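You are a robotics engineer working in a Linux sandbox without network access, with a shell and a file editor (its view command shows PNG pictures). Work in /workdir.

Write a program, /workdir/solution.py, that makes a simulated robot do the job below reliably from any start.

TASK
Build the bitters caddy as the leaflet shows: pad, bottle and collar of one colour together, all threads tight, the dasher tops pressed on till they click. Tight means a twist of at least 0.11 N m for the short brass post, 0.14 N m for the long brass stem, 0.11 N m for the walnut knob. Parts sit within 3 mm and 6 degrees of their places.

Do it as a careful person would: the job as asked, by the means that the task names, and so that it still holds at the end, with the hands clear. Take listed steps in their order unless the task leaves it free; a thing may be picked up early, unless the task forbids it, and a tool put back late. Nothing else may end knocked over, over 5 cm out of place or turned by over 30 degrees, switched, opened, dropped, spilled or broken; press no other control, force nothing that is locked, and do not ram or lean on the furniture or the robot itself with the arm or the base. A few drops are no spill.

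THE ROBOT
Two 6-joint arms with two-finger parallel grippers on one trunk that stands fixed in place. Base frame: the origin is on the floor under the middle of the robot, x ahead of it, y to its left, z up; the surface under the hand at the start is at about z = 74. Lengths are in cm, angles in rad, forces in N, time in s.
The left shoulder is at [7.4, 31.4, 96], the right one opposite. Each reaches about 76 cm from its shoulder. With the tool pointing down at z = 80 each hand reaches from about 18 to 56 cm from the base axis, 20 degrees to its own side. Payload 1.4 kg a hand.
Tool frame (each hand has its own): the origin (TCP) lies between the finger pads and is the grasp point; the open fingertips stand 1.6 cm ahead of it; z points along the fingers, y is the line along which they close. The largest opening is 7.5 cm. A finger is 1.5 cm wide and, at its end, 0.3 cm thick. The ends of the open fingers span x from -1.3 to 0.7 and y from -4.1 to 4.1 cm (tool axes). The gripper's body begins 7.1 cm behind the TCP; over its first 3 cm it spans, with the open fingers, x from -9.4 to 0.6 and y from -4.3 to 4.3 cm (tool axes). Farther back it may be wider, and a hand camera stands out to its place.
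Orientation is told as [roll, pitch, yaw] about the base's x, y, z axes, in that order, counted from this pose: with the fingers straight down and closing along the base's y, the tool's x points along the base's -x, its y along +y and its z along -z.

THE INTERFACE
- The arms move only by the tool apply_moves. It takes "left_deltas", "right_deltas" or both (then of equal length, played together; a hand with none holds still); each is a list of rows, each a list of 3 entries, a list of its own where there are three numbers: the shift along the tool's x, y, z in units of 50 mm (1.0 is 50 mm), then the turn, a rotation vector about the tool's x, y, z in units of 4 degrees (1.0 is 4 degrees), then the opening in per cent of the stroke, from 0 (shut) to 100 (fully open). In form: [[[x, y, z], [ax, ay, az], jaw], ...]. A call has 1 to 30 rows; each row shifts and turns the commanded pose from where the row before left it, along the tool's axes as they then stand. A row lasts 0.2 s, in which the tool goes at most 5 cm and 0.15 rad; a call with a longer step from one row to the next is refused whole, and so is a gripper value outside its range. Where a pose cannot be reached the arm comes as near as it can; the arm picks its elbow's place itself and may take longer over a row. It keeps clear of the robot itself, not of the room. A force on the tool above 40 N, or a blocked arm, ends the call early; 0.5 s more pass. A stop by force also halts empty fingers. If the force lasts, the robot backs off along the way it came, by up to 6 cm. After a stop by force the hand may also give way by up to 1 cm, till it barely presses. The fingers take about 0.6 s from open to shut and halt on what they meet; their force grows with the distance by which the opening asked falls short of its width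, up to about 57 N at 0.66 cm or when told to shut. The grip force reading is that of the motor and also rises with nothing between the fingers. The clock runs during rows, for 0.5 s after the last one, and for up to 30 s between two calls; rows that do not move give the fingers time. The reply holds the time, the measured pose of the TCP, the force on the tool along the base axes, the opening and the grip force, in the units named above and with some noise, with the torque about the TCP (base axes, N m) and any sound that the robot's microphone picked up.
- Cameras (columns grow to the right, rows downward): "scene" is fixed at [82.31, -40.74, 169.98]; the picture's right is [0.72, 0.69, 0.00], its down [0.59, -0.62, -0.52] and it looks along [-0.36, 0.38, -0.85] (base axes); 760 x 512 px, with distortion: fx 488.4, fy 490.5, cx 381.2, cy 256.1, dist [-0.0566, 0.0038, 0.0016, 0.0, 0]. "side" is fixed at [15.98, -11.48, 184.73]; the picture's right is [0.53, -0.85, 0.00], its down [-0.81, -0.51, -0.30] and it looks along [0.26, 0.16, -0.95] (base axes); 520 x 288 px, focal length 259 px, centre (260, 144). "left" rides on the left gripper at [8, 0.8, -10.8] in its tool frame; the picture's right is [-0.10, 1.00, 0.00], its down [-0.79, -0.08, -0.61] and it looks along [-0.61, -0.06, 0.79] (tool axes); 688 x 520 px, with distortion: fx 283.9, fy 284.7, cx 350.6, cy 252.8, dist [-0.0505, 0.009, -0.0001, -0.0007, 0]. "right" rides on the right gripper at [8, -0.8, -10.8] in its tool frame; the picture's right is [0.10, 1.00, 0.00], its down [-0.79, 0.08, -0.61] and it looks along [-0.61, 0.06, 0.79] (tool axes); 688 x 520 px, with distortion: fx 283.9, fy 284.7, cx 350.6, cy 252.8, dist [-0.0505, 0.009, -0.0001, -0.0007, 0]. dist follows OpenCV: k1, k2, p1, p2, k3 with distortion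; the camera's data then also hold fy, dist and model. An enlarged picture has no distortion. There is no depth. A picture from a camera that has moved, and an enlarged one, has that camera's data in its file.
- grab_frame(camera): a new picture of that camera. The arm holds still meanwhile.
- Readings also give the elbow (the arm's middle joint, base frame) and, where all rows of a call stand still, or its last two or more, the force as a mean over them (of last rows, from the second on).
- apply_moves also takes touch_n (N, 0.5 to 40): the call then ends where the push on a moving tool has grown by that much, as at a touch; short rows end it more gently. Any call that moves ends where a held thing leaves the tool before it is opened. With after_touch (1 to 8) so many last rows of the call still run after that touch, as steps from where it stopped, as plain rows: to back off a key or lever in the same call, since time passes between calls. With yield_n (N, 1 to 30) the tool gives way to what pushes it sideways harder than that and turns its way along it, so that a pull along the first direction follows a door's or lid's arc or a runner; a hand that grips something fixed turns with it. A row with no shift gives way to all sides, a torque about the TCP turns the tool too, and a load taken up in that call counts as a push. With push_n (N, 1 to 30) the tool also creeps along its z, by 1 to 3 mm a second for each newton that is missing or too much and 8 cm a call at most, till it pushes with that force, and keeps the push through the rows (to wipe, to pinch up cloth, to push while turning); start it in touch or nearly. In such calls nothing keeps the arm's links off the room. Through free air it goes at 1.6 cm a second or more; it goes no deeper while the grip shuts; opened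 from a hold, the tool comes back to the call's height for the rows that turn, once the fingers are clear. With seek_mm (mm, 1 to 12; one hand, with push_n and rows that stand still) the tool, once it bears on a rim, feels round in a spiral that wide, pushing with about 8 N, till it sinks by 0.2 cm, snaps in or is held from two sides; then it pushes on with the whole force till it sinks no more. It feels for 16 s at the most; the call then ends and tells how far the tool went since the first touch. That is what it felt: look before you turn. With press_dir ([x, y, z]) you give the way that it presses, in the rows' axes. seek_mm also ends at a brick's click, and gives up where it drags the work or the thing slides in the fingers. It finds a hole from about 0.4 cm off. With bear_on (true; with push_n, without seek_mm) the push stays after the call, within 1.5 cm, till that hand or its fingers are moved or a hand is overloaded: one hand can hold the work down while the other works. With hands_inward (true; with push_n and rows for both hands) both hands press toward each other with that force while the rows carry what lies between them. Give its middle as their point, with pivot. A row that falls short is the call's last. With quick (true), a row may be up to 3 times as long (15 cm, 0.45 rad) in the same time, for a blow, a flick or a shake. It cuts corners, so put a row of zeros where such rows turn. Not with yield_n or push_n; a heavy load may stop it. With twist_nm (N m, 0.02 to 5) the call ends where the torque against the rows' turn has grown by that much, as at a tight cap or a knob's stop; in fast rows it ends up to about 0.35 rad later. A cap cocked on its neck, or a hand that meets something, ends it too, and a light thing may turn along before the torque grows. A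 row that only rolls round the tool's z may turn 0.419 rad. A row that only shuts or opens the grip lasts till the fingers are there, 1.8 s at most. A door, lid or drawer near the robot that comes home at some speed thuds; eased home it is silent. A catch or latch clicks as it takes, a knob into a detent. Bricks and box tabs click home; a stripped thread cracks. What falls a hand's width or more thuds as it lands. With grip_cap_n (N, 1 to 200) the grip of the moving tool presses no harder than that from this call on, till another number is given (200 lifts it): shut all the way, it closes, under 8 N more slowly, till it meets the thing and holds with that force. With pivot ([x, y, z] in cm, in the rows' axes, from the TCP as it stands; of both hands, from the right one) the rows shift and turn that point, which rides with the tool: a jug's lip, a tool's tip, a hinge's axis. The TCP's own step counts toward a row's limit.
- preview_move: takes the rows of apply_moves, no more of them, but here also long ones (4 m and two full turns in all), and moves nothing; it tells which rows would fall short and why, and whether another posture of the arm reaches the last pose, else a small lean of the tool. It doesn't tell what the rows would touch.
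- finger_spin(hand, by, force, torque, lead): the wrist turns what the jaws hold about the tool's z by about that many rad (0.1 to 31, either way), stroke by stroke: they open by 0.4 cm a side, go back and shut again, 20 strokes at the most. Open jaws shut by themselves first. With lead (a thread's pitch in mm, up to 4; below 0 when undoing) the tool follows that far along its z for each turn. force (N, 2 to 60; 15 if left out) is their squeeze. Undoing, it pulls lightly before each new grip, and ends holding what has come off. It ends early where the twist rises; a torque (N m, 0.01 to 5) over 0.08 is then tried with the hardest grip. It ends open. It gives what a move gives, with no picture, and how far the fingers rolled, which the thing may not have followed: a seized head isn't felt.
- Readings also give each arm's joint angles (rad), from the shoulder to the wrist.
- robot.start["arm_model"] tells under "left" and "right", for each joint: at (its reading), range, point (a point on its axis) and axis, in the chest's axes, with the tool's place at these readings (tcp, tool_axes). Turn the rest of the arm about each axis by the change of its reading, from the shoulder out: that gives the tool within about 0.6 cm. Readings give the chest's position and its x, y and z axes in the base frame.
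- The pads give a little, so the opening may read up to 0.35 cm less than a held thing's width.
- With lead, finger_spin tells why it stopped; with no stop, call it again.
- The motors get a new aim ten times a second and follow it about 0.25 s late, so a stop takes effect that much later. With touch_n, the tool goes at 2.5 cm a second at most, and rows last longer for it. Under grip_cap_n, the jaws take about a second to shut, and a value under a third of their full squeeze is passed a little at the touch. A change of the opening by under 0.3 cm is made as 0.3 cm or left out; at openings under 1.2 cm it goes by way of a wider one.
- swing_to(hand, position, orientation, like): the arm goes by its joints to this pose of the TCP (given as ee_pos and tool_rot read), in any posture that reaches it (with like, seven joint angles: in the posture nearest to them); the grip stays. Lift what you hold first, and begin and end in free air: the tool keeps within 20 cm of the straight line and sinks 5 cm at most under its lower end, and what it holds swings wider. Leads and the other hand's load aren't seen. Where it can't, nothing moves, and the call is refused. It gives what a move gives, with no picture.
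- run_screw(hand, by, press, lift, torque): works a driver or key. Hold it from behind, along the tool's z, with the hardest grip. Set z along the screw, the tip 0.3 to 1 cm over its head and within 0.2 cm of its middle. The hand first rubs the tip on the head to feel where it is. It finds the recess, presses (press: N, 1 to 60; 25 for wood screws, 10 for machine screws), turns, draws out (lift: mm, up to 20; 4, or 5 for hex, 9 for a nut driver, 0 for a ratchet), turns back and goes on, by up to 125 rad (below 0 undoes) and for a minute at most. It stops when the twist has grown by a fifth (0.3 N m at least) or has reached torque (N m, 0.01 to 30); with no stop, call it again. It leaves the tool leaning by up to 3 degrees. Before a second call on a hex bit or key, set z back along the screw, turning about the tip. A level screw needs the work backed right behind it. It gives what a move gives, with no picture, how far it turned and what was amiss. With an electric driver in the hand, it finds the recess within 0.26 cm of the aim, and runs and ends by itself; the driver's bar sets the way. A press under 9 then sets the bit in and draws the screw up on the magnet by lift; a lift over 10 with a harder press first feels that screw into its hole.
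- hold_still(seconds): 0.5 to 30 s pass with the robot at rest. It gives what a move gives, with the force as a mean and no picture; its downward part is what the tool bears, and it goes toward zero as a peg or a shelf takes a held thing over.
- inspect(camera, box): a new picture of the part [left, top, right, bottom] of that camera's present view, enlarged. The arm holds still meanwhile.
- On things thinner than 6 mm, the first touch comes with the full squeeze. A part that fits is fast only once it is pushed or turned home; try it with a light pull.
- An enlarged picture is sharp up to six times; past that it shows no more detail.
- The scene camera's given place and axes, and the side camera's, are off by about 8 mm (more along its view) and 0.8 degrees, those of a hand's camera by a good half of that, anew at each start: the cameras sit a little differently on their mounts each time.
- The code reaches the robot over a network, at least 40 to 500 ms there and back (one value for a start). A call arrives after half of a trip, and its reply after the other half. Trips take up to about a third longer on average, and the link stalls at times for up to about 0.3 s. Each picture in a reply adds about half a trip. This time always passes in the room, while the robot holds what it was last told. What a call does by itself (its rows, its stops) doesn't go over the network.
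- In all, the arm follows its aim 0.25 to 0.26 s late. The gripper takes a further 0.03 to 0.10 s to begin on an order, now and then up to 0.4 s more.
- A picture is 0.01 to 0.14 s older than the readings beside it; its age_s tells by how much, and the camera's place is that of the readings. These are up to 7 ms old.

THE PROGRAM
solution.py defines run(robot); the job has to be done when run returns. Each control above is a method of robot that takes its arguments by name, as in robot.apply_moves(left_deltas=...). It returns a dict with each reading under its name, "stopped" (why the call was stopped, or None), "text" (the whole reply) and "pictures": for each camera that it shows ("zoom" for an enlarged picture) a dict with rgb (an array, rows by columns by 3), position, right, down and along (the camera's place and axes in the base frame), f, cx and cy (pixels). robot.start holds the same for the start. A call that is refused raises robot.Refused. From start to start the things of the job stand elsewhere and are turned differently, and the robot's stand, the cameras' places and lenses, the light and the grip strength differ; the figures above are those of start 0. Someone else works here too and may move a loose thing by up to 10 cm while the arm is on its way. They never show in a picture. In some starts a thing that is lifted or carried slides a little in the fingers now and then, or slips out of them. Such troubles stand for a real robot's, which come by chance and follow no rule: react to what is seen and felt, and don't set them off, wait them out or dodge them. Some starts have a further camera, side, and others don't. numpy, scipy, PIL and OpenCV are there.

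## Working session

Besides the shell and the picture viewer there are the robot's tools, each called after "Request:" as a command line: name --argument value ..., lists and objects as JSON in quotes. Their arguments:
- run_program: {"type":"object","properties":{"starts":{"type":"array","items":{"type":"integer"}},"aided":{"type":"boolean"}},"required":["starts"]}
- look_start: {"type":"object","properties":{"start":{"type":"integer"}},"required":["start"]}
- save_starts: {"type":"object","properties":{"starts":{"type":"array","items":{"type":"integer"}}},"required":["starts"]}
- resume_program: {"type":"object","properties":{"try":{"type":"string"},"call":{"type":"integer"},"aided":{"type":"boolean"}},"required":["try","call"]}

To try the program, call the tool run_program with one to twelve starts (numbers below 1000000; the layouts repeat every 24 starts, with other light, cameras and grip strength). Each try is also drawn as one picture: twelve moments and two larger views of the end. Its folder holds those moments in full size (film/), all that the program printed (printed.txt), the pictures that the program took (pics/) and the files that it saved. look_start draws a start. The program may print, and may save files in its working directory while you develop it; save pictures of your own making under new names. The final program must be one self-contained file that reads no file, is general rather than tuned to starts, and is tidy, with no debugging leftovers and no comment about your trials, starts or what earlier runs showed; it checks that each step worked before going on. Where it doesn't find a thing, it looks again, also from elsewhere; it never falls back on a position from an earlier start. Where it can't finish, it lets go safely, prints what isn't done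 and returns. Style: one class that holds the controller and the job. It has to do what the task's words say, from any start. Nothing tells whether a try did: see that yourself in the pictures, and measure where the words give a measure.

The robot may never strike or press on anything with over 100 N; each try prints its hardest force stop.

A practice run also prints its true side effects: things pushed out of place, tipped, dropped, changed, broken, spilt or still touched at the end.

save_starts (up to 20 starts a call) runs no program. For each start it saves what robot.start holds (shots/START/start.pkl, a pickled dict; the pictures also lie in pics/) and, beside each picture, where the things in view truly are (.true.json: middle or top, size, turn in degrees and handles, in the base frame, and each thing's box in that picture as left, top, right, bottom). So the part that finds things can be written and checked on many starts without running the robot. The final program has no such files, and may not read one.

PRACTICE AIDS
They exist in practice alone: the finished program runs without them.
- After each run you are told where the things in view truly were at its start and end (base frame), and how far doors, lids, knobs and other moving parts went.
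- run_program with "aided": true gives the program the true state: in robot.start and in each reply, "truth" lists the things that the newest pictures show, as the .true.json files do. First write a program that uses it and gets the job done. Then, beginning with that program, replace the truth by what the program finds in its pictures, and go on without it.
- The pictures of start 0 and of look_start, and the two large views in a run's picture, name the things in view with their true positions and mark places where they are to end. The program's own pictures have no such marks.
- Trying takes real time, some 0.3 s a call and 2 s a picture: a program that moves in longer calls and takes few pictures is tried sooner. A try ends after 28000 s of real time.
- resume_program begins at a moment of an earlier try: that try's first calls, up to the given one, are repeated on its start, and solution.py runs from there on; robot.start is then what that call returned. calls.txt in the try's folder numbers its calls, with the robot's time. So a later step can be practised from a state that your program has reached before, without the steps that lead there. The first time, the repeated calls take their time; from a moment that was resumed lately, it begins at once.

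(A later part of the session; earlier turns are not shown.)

```bash
cd /workdir && ls -la . src dev && wc -l src/*.py && cat solution.py && cat dev/harness.py
```

```text
.:
total 40
drwxr-xr-x  9 agent agent 4096 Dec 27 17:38 .
drwxr-xr-x 22 root  root  4096 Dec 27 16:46 ..
drwxr-xr-x  3 agent agent 4096 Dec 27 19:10 dev
drwxr-xr-x  2 agent agent 4096 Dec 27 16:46 pics
drwxr-xr-x 47 agent agent 4096 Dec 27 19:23 runs
drwxr-xr-x 26 agent agent 4096 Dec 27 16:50 shots
-rw-r--r--  1 agent agent  210 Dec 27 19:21 solution.py
drwxr-xr-x  2 agent agent 4096 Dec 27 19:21 src
drwxr-xr-x  3 agent agent 4096 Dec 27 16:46 start0
drwxr-xr-x  2 agent agent 4096 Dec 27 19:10 tmp

dev:
total 108
drwxr-xr-x 3 agent agent  4096 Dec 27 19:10 .
drwxr-xr-x 9 agent agent  4096 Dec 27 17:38 ..
drwxr-xr-x 2 agent agent  4096 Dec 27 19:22 __pycache__
-rw-r--r-- 1 agent agent   194 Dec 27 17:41 build.py
-rw-r--r-- 1 agent agent 64613 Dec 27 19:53 caddy.py
-rw-r--r-- 1 agent agent   377 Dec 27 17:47 ed.py
-rw-r--r-- 1 agent agent  7514 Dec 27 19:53 harness.py
-rw-r--r-- 1 agent agent  3945 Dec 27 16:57 lib.py
-rw-r--r-- 1 agent agent   912 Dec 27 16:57 sheet.py
-rw-r--r-- 1 agent agent   583 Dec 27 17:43 show.py
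-rw-r--r-- 1 agent agent  2011 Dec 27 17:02 vis.py

src:
total 84
drwxr-xr-x 2 agent agent  4096 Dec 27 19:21 .
drwxr-xr-x 9 agent agent  4096 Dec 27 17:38 ..
-rw-r--r-- 1 agent agent  7839 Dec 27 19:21 10_geometry.py
-rw-r--r-- 1 agent agent  4409 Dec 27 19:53 20_models.py
-rw-r--r-- 1 agent agent 11943 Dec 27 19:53 30_arm.py
-rw-r--r-- 1 agent agent 15397 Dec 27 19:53 40_sight.py
-rw-r--r-- 1 agent agent  3121 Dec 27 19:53 50_setup.py
-rw-r--r-- 1 agent agent  4621 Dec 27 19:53 55_finding.py
-rw-r--r-- 1 agent agent 14031 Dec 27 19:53 60_handling.py
-rw-r--r-- 1 agent agent  3252 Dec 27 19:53 70_job.py
  180 src/10_geometry.py
   67 src/20_models.py
  214 src/30_arm.py
  249 src/40_sight.py
   63 src/50_setup.py
   85 src/55_finding.py
  254 src/60_handling.py
   77 src/70_job.py
 1189 total
import sys; sys.path.insert(0,'/workdir/dev')
from harness import *
def run(robot):
    d=Dev(robot)
    try: d.build()
    except Exception: d.say(traceback.format_exc()); print(traceback.format_exc()[-300:])
import sys,pickle,os,time,traceback,glob
sys.path.insert(0,'/workdir/dev')
os.environ.setdefault('OMP_NUM_THREADS','1'); os.environ.setdefault('OPENBLAS_NUM_THREADS','1')
import caddy
from caddy import *
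cv2.setNumThreads(1)
np.set_printoptions(precision=3, suppress=True, linewidth=200)
import builtins
def print(*a,**k):
    if 'file' in k or not os.environ.get('IN_TRY'): return builtins.print(*a,**k)
    with open('log.txt','a') as o: builtins.print(*a,file=o)
caddy.print=lambda *a: None
class Tap:
    def __init__(s,robot,n=0): os.environ['IN_TRY']='1'; s._r=robot; s.n=n; s.start=robot.start; s.Refused=robot.Refused; s.truth=robot.start.get('truth'); s.log=[]
    def __getattr__(s,k):
        f=getattr(s._r,k)
        def g(**a):
            r=f(**a); s.n+=1
            if r.get('truth'): s.truth=r['truth']
            if r.get('stopped'): print(f'[{s.n}] STOPPED',r['stopped'][:200])
            extra=[l for l in r['text'].split('\n') if not l.startswith(('left','right','chest','time','stops so far')) and l.strip()] if 'time' in r else []
            if extra and not r.get('stopped'): print(f'[{s.n}]',' | '.join(extra)[:300])
            if 'time' in r:
                h=a.get('hand') or ('left' if 'left_deltas' in a else 'right')
                with open('trace.txt','a') as o: print(s.n,k[:5],h[0],len(a.get(h+'_deltas',[])),'t',r['time'],r[h+'_ee_pos'],r[h+'_tool_rot'],'w',r[h+'_grip_width'],r[h+'_grasp_force'],'F',r.get(h+'_mean force',r[h+'_contact_force']),r[h+'_moment'],*extra,file=o)
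            return r
        return g
def vec(T): return np.r_[T[:3,3],np.degrees(Rotation.from_matrix(T[:3,:3]).as_rotvec())]
def dif(A,B): d=difference(A,B); return np.r_[d[:3],np.degrees(d[3:])]
class Dev(CaddyBuilder):
    DRAW=True; KEEP=False
    def __init__(s,robot,state=None):
        if state:
            run,call=state; f=glob.glob(f'/workdir/runs/{run:03d}_*/state_{call}.pkl')[0]
            s.__dict__.update(pickle.load(open(f,'rb'))); s.robot=Tap(robot,call)
            for p in s.parts:
                p.shape=SHAPES[p.kind]; p.place=(p.host.place if p.host else np.eye(4))@p.seat
            s.base.done=True; s.__dict__.setdefault('chance',np.random.default_rng(0)); s.whim=0
        else: super().__init__(Tap(robot))
        s._drawn={}
    def say(s,*a):
        with open('log.txt','a') as o: print(f'[{s.robot.n}]',*a,file=o)
    def mark(s,name=''):
        d={k:v for k,v in s.__dict__.items() if k not in('robot','_drawn')}; d['reply']=dict(s.reply,pictures=None)
        pickle.dump(d,open(f'state_{s.robot.n}.pkl','wb')); s.say('=====',name,f't={s.reply["time"]:.0f} cpu={time.process_time():.0f}')
    def look(s,*a,**k):
        sh=super().look(*a,**k); sh.n=s.robot.n
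        pickle.dump(dict(pose=sh.pose,focus=sh.focus,centre=sh.centre,hand=sh.hand.pose,width=sh.arm.width,arm=sh.arm.name,joints=sh.arm.joints),open(f'shot_{sh.n}.pkl','wb')); return sh
    def fit(s,shot,shape,frame,doubt,covers=(),*a,**k):
        T,share=super().fit(shot,shape,frame,doubt,covers,*a,**k)
        s._share=share
        if not getattr(s,'_in',0): s.draw(shot,shape,T,share,covers)
        return T,share
    def locate(s,shot,shape,frame,span,doubt,covers=(),*a,**k):
        s._in=1; T,share=super().locate(shot,shape,frame,span,doubt,covers,*a,**k); s._in=0; s.draw(shot,shape,T,share,covers); return T,share
    def draw(s,shot,shape,T,share,covers):
        if s.DRAW and share>.15:
            if shot.n not in s._drawn: s._drawn={shot.n:(255*(shot.rgb/255.)**.7).astype(np.uint8)}
            im=s._drawn[shot.n]; P,uv,n=s.outline(shot,shape,T,250,covers)
            if len(uv):
                for u in uv: cv2.circle(im,tuple(np.round(u*16).astype(int).tolist()),14,(255,0,255),-1,cv2.LINE_AA,4)
                cv2.putText(im,f'{share:.2f}',tuple(np.clip(uv.min(0),15,480).astype(int).tolist()),0,.5,(255,255,0),1)
            cv2.imwrite(f'fit_{shot.n:04d}.jpg',im[...,::-1])
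    def true(s,name): return [t for t in s.robot.truth if name in t['name']]
def raw_file(d,n):
    ns=sorted(int(f.split('_')[-1][:-4]) for f in glob.glob(d+'/shot_*.pkl')); ps=sorted(glob.glob(d+'/pics/*_zoom.png'),key=lambda f:int(os.path.basename(f).split('_')[0]))
    return ps[ns.index(n)-len(ns)] if n in ns else None
def load_shot(run,n):
    d=glob.glob(f'/workdir/runs/{run:03d}_*')[0] if isinstance(run,int) else run
    m=pickle.load(open(f'{d}/shot_{n}.pkl','rb')); rgb=cv2.imread(raw_file(d,n))[...,::-1].copy()
    return Record(pose=m['pose'],focus=m['focus'],centre=m['centre'],rgb=rgb,image=cv2.GaussianBlur(rgb.astype(np.float32),(0,0),.8),fields={},n=n,width=m['width'],joints=m['joints'],armname=m['arm'],
                  hand=Record(shape=hand_shape(round(m['width'],1)).without_camera,pose=m['hand']))
def _cal(s):
    s._cal=CaddyBuilder.calibrate(s); return s._cal
Dev.calibrate=_cal
def _settle(s,arm,*a):
    e=lambda:(moved(kinematics(arm.true,arm.goal)[0],[PAD])-moved(s.tool(arm),[PAD]))[0]*10
    e0=e(); n=s.robot.n; r=CaddyBuilder.settle(s,arm,*a)
    if getattr(s,'VS',0): s.say('settle',e0.round(1),'->',e().round(1),s.robot.n-n,'bias',(arm.bias*1e3).round(0))
    return r
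Dev.settle=_settle
NAMES={'post':'post','stem':'stem','knob':'knob','plate':'plate','bottle':'bottle','collar':'collar','top':'dasher'}
def true_parts(truth):
    out=[]
    for t in truth:
        w=t['name'].split(); k=NAMES.get(w[-1])
        if k:
            T=pose([*t['centre'][:2],t['foot_top_z'][0]],Z*np.radians(t['yaw']))
            out.append(Record(kind=k,colour=w[0] if w[0] in POCKETS else None,shape=SHAPES[k],pose=T,placed=False,t=t))
    return out
def report_cal(s):
    print=s.say; r=s._cal; print((r.x[:30].reshape(2,15)*np.r_[[57.3]*6,1,1,1,[57.3]*3,1,1,1]).round(2)); f=r.fun[30:].reshape(-1,6)*([.4]*3+[.172]*3); print('views',[len(a.views) for a in s.arms],'rms',f.std(0).round(2),'max',abs(f).max(0).round(2),'base',vec(s.base.pose))

def _fmt(a):
    if isinstance(a,np.ndarray) and a.shape==(4,4): return vec(a).round(2)
    if isinstance(a,(float,np.floating)): return round(float(a),2)
    return a
Dev.tell=lambda s,*a: s.say(*map(_fmt,a))
def _sp(s,shot,part,*a,**k):
    T=part.pose; r=CaddyBuilder.sight(s,shot,part,*a,**k); s.say('    saw',part.name,r,round(s._sure,2),dif(T,part.pose).round(2)); return r
def _cmp(s,*a):
    r=CaddyBuilder.compare(s,*a); s._sure=r[0]; return r
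def _sh(s,shot):
    T=shot.arm.grasp; r=CaddyBuilder.sight_held(s,shot); s.say('    held',round(s._s,2),dif(T,shot.arm.grasp).round(2),'grasp',vec(shot.arm.grasp).round(1)); return r
def _inst(s,part):
    s.say('install',part.name); CaddyBuilder.install(s,part); s.mark(part.name+' done')
def _rec(s,shots,part,*a):
    D=s.DRAW; s.DRAW=False; CaddyBuilder.recognise(s,shots,part,*a); s.DRAW=D; s.say('  recognise',part.name,None if part.pose is None else vec(part.pose).round(1))
def _surv(s): s.mark('prepared'); report_cal(s); CaddyBuilder.survey(s); s.mark('surveyed')
def _bh(s,arm,part,*a):
    h=CaddyBuilder.best_hold(s,arm,part,*a); T=part.pose@h; s.say('  hold',vec(T)[:3].round(1),'tilt',round(np.degrees(np.arccos(-T[2,2]))),'q',s.reach(arm,T)[0].round(2)); return h
def _regain(s): s.mark('before regain'); CaddyBuilder.regain(s)
Dev.sight=_sp; Dev.sight_held=_sh; Dev.compare=_cmp; Dev.install=_inst; Dev.recognise=_rec; Dev.survey=_surv; Dev.best_hold=_bh; Dev.regain=_regain
def _sc(s,*a):
    T=s.base.pose; r=CaddyBuilder.sight_caddy(s,*a); s.say('    caddy',r,round(s._sure,2),dif(T,s.base.pose).round(2)); return r
Dev.sight_caddy=_sc
```

```bash
cd /workdir && cat src/10_geometry.py src/20_models.py
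```

```text
"""Builds the bitters caddy with two soft arms, guided by their hand cameras.

Lengths are in cm, angles in rad, and a pose is a 4 x 4 matrix. Every part is a solid model whose
edges are fitted to the pictures. The same models tell what hides what, and what would touch what.
"""
import itertools
from functools import lru_cache
from types import SimpleNamespace as Record

import cv2
import numpy as np
from numpy.linalg import inv, norm
from scipy.optimize import least_squares
from scipy.spatial import ConvexHull
from scipy.spatial.transform import Rotation

X, Y, Z = np.eye(3)
FINGERS_DOWN = np.diag([-1.0, 1.0, -1.0, 1.0])


def pose(at=(0, 0, 0), turn=(0, 0, 0)):
    """The pose, or poses, with this origin and rotation vector."""
    at, turn = np.broadcast_arrays(np.array(at, float), np.array(turn, float))
    result = np.tile(np.eye(4), at.shape[:-1] + (1, 1))
    result[..., :3, 3] = at
    result[..., :3, :3] = Rotation.from_rotvec(turn.reshape(-1, 3).copy()).as_matrix().reshape(at.shape + (3,))
    return result


def spin(axis, angles):
    return pose(turn=np.multiply.outer(angles, axis))


def moved(frame, points):
    return np.asarray(points, float) @ frame[..., :3, :3].swapaxes(-1, -2) + frame[..., None, :3, 3]


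def difference(start, end):
    """Shift and rotation vector, along the outer axes, that lead from one pose to another."""
    turn = end[..., :3, :3] @ start[..., :3, :3].swapaxes(-1, -2)
    shift = end[..., :3, 3] - start[..., :3, 3]
    return np.concatenate([shift, Rotation.from_matrix(turn.reshape(-1, 3, 3)).as_rotvec().reshape(shift.shape)], -1)


def stepped(start, steps):
    """The poses that these differences lead to."""
    return pose(start[:3, 3] + steps[..., :3], steps[..., 3:]) @ pose(-start[:3, 3]) @ start


def grid(*axes):
    return np.array(list(itertools.product(*axes)), float)


def lathe(*profile, at=(0, 0), sides=48):
    """Corners of a convex round piece, from its (radius, height) pairs."""
    angles = np.arange(sides) * 2 * np.pi / sides
    return np.array([(at[0] + r * np.cos(a), at[1] + r * np.sin(a), z) for r, z in profile for a in angles])


def along_edges(starts, ends, count):
    """Evenly spread points on a set of edges, and the edges' directions there."""
    lengths = norm(ends - starts, axis=1)
    total = np.cumsum(lengths)
    marks = (np.arange(count) + 0.5) * total[-1] / count
    which = np.searchsorted(total, marks)
    ways = (ends - starts)[which] / lengths[which, None]
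    return ends[which] - ways * (total[which] - marks)[:, None], ways


def solid(pieces, holes=()):
    """A model made of convex pieces less convex holes, each given by its corners."""
    planes, edges = [], []
    for number, corners in enumerate([*pieces, *holes]):
        hull = ConvexHull(corners)
        planes.append(np.unique(hull.equations.round(6), axis=0))
        face, corner = np.nonzero(hull.neighbors > np.arange(len(hull.neighbors))[:, None])
        found = np.stack([corners[hull.simplices[face, corner - 1]], corners[hull.simplices[face, corner - 2]],
                          hull.equations[face, :3], hull.equations[hull.neighbors[face, corner], :3]], 1)
        flatness = (found[:, 2] * found[:, 3]).sum(1)
        edges.append(found[flatness < (0.99999 if number < len(pieces) else 0.8)])
    skin = np.vstack(edges[:len(pieces)])
    cloud = np.vstack([along_edges(skin[:, 0], skin[:, 1], 233)[0], *(p[::1 + len(p) // 24] for p in pieces)])
    middle = (cloud.min(0) + cloud.max(0)) / 2
    return Record(pieces=planes[:len(pieces)], holes=planes[len(pieces):], edges=np.vstack(edges), cloud=cloud,
                  middle=middle, radius=norm(cloud - middle, axis=1).max(), height=cloud[:, 2].max())


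def on_its_side(shape):
    """The pose of a round shape that lies with its middle over the origin and its top along x."""
    return pose(shape.cloud[:, 0].max() * Z, Y * np.pi / 2) @ pose(-shape.middle)


def lies(frame):
    return frame[2, 2] < 0.6


def hidden(shape, points, eye):
    """Which points the shape hides from the eye, all in the shape's own frame."""
    def inside(planes, margin):
        depth = points @ planes[:, :3].T + planes[:, 3] + margin
        rate = (eye - points) @ planes[:, :3].T + 1e-12
        return (np.where(rate < 0, -depth / rate, 0).max(1).clip(0), np.where(rate > 0, -depth / rate, 1).min(1))

    gaps = [inside(planes, -0.02) for planes in shape.holes]
    result = np.zeros(len(points), bool)
    for planes in shape.pieces:
        enter, leave = inside(planes, 0.015)
        blocked = enter < leave
        for begin, end in gaps:
            blocked &= (begin > enter) | (end < leave)
        result |= blocked
    return result


def outside(shape, points):
    """About how far the points lie outside the shape, leaving its holes out of account."""
    return np.min([(points @ planes[:, :3].T + planes[:, 3]).max(-1) for planes in shape.pieces], 0)


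def project(shot, points):
    local = (points - shot.pose[:3, 3]) @ shot.pose[:3, :3]
    return local[..., :2] / local[..., 2:].clip(0.1) * shot.focus + shot.centre


def in_view(shot, points, covers):
    """Which points lie within the picture with nothing before them."""
    pixels = project(shot, points)
    seen = ((pixels > 4) & (pixels < np.array(shot.image.shape[1::-1]) - 5)).all(1)
    for cover in covers:
        local = moved(inv(cover.pose), np.vstack([points, shot.pose[:3, 3]]))
        rays = (local[:-1] - local[-1]) / norm(local[:-1] - local[-1], axis=1, keepdims=True)
        near = seen & (norm(np.cross(rays, cover.shape.middle - local[-1]), axis=1) < cover.shape.radius)
        if near.any():
            seen[near] = ~hidden(cover.shape, local[:-1][near], local[-1])
    return seen


def peaks(scores, places, apart):
    """The indices of the highest scores whose places lie apart, best first."""
    left = np.ones(len(scores), bool)
    while left.any():
        best = np.where(left, scores, -np.inf).argmax()
        left &= norm(places - places[best], axis=1) > apart
        yield best


def sample(image, pixels):
    pixels = np.asarray(pixels, np.float32).reshape(len(pixels), -1, 2)
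    return cv2.remap(image, pixels, None, cv2.INTER_LINEAR, borderMode=cv2.BORDER_CONSTANT)


def kinematics(chain, joints):
    """The tool's pose and Jacobian for one or many sets of joint angles."""
    angles = (np.asarray(joints) - chain.rest)[..., None, None]
    links = np.eye(4) + np.sin(angles) * chain.twists + (1 - np.cos(angles)) * (chain.twists @ chain.twists)
    frames = list(itertools.accumulate(np.moveaxis(links, -3, 0), np.matmul, initial=chain.foot))
    tool = frames[-1] @ chain.tool
    lines = np.stack(frames[1:], -3)[..., :3, :] @ chain.lines
    sweep = np.cross(lines[..., 0], tool[..., None, :3, 3] - lines[..., 1])
    return tool, np.concatenate([sweep, lines[..., 0]], -1).swapaxes(-1, -2)


def joints_for(chain, tools, joints, limits=(-9, 9)):
    """Joint angles for one or many tool poses, found from a guess, and whether they get there."""
    scale = np.array([1, 1, 1, 15, 15, 15])
    for _ in range(25):
        now, jacobian = kinematics(chain, joints)
        miss, jacobian = difference(now, tools) * scale, jacobian * scale[:, None]
        if abs(miss).max() < 1e-4:
            break
        step = np.linalg.solve(jacobian.swapaxes(-1, -2) @ jacobian + 0.3 * np.eye(6),
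                               jacobian.swapaxes(-1, -2) @ miss[..., None])[..., 0]
        joints = np.clip(joints + step / np.maximum(1, abs(step).max(-1, keepdims=True) / 0.4), *limits)
    return joints, norm(miss, axis=-1) < 0.02


def aimed(point, heading, lean, spot):
    """Tool poses that bring a spot of the tool to a point, leaning outward along a heading."""
    return pose(point) @ spin(Z, heading) @ spin(-Y, lean) @ FINGERS_DOWN @ pose(-np.asarray(spot))


TABLE, TRAY = 74.0, 74.5
WORK = np.array([31.0, 1.0])  # where the base is built on
LOOKOUTS = [(30, -22), (44, -22), (58, -22), (58, -42), (44, -42), (30, -40),
            (30, 28), (44, 28), (57, 28), (57, 49), (44, 49), (30, 47)]
POCKETS = {"blue": (-4.1, 4.1), "green": (4.1, 4.1), "red": (4.1, -4.1), "orange": (-4.1, -4.1)}
HUES = {"blue": (220, 25, 0.4), "green": (135, 35, 0.27), "red": (347, 17, 0.43), "orange": (24, 12, 0.6),
        "brass": (45, 15, 0.35)}
SHAPES = {
    "base": solid([grid([-7.5, 7.5], [-7.5, 7.5], [0.25, 2]), lathe((0.4, 2), (0.4, 2.62), (0.3, 2.8))],
                  [lathe((1.89, 1.22), (2.07, 2), at=at) for at in POCKETS.values()]),
    "plate": solid([grid([-7, 7], [-7, 7], [0, 0.4]), lathe((1.18, 0.4), (1.18, 1.8))],
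                   [lathe((0.44, 0), (0.44, 1.8))] + [lathe((2.13, 0), (2.13, 0.4), at=at) for at in POCKETS.values()]),
    "post": solid([lathe((0.94, 0), (0.94, 3.6)), lathe((0.4, 3.6), (0.4, 6.02), (0.3, 6.2))]),
    "stem": solid([lathe((0.95, 0), (0.95, 7)), lathe((0.4, 7), (0.4, 7.62), (0.3, 7.8))]),
    "knob": solid([lathe((1.6, 0), *((0.9 + 0.7 * np.cos(a), 1.9 + 0.7 * np.sin(a))
                                     for a in np.linspace(0, np.pi / 2, 7)))]),
    "bottle": solid([lathe((1.99, 0), (1.99, 6.8), (1.3, 8.4)), lathe((0.9, 8.4), (0.9, 10.8))],
                    [lathe((0.54, 8.5), (0.54, 10.8))]),
    "collar": solid([lathe((1.64, 0), (1.64, 1.1))], [lathe((1.06, 0), (1.06, 1.1))]),
    "dasher": solid([lathe((1.25, 0), (1.25, 1.18)), lathe((1.25, 1.18), (1.25, 1.49), (0.4, 1.9)),
                     lathe((0.4, 1.9), (0.25, 3))]),
}
# For each kind of part: the height on its axis where it is held, its width there, and the squeeze in N; how far above
# its seat it is lined up, meets its host, and rests once slipped on; and the share of its edges that pictures show.
KINDS = {kind: Record(**dict(zip(("hold", "width", "squeeze", "hovers", "meets", "rests", "clear"), values)))
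         for kind, values in {"plate": (1.25, 2.36, 60, 8, 2.6, 0, 0.85),
                              "bottle": (9.6, 1.8, 50, 2.8, 0.78, 0, 0.55),
                              "stem": (5.6, 1.9, 45, 3, 0.8, 0.37, 0.8),
                              "collar": (0.8, 3.28, 25, 4.8, 2.6, 0, 0.75),
                              "knob": (1.2, 3.2, 30, 4.2, 0.8, 0.37, 0.95),
                              "post": (2.6, 1.87, 35, 3, 0.8, 0.37, 0.75),
                              "dasher": (0.95, 2.5, 200, 3.6, 1.18, 0.3, 0.7)}.items()}
# For each thread: the twist in N m that counts as tight, and a squeeze at which the fingers slip soon after it.
THREADS = {"post": (0.11, 200), "stem": (0.14, 200), "knob": (0.11, 30)}
STEEPEST, ASKEW = 0.7, -0.84  # the hand's greatest lean over the table, and its lean against a part to be stood up
PITCH = 0.125
SHELF = Record(shape=solid([grid([-15, 16], [-45, 45], [82, 87.5])]), pose=np.eye(4))     # the arms stand on it
RIMS = Record(shape=solid([grid([37, 70], [-70, 70], [TABLE, TABLE + 1.5])]), pose=np.eye(4))  # where trays may be
PAD = np.array([0.05, 0, 1.1])  # the spot between the fingertips that holds things


@lru_cache(maxsize=None)
def hand_shape(width, tips_only=False):
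    """The gripper in its tool frame, at this opening."""
    def level(z, thick):
        return grid([0.65, max(-0.465 - 0.92 * (1.6 - z), -7.5)], [width / 2, width / 2 + thick], [z])

    def pair(*levels):
        return [np.vstack(levels) * [1, side, 1] for side in (1, -1)]

    if tips_only:
        return solid(pair(level(1.6, 0.27), level(0.2, 0.522)))
    fingers = pair(level(1.6, 0.27), level(-1.1, 0.755)) + pair(level(-1.1, 0.755), level(-4, 2), level(-7.1, 2.5))
    body = np.vstack([grid([0.65], [-4.3, 4.3], [-7.1, -26]), grid([-9.7], [-4.3, 4.3], [-5.3, -26])])
    camera = np.vstack([grid([6.5, 10], [-2.5, 2.5], [-9.2, -13.5]), grid([0], [-1.5, 1.5], [-13, -16])])
    shape = solid([*fingers, body, camera])
    shape.without_camera = Record(pieces=shape.pieces[:-1], holes=[], middle=shape.middle, radius=shape.radius)
    return shape


JOINTS = [0, 1, 3, 4, 5, 6]
PLAY = np.array([5, 12, 12, 9, 4, 7]) * 1e-3          # how far friction lets each joint lag behind its aim
SHAKE = np.array([3, 13, -10, 5, 7, 7]) * 1e-3        # a to and fro of the aims that just overcomes that friction
STIFFNESS = np.array([80, 80, 80, 25, 10, 10]) * 100  # N cm per rad
STROKE = 7.5
```

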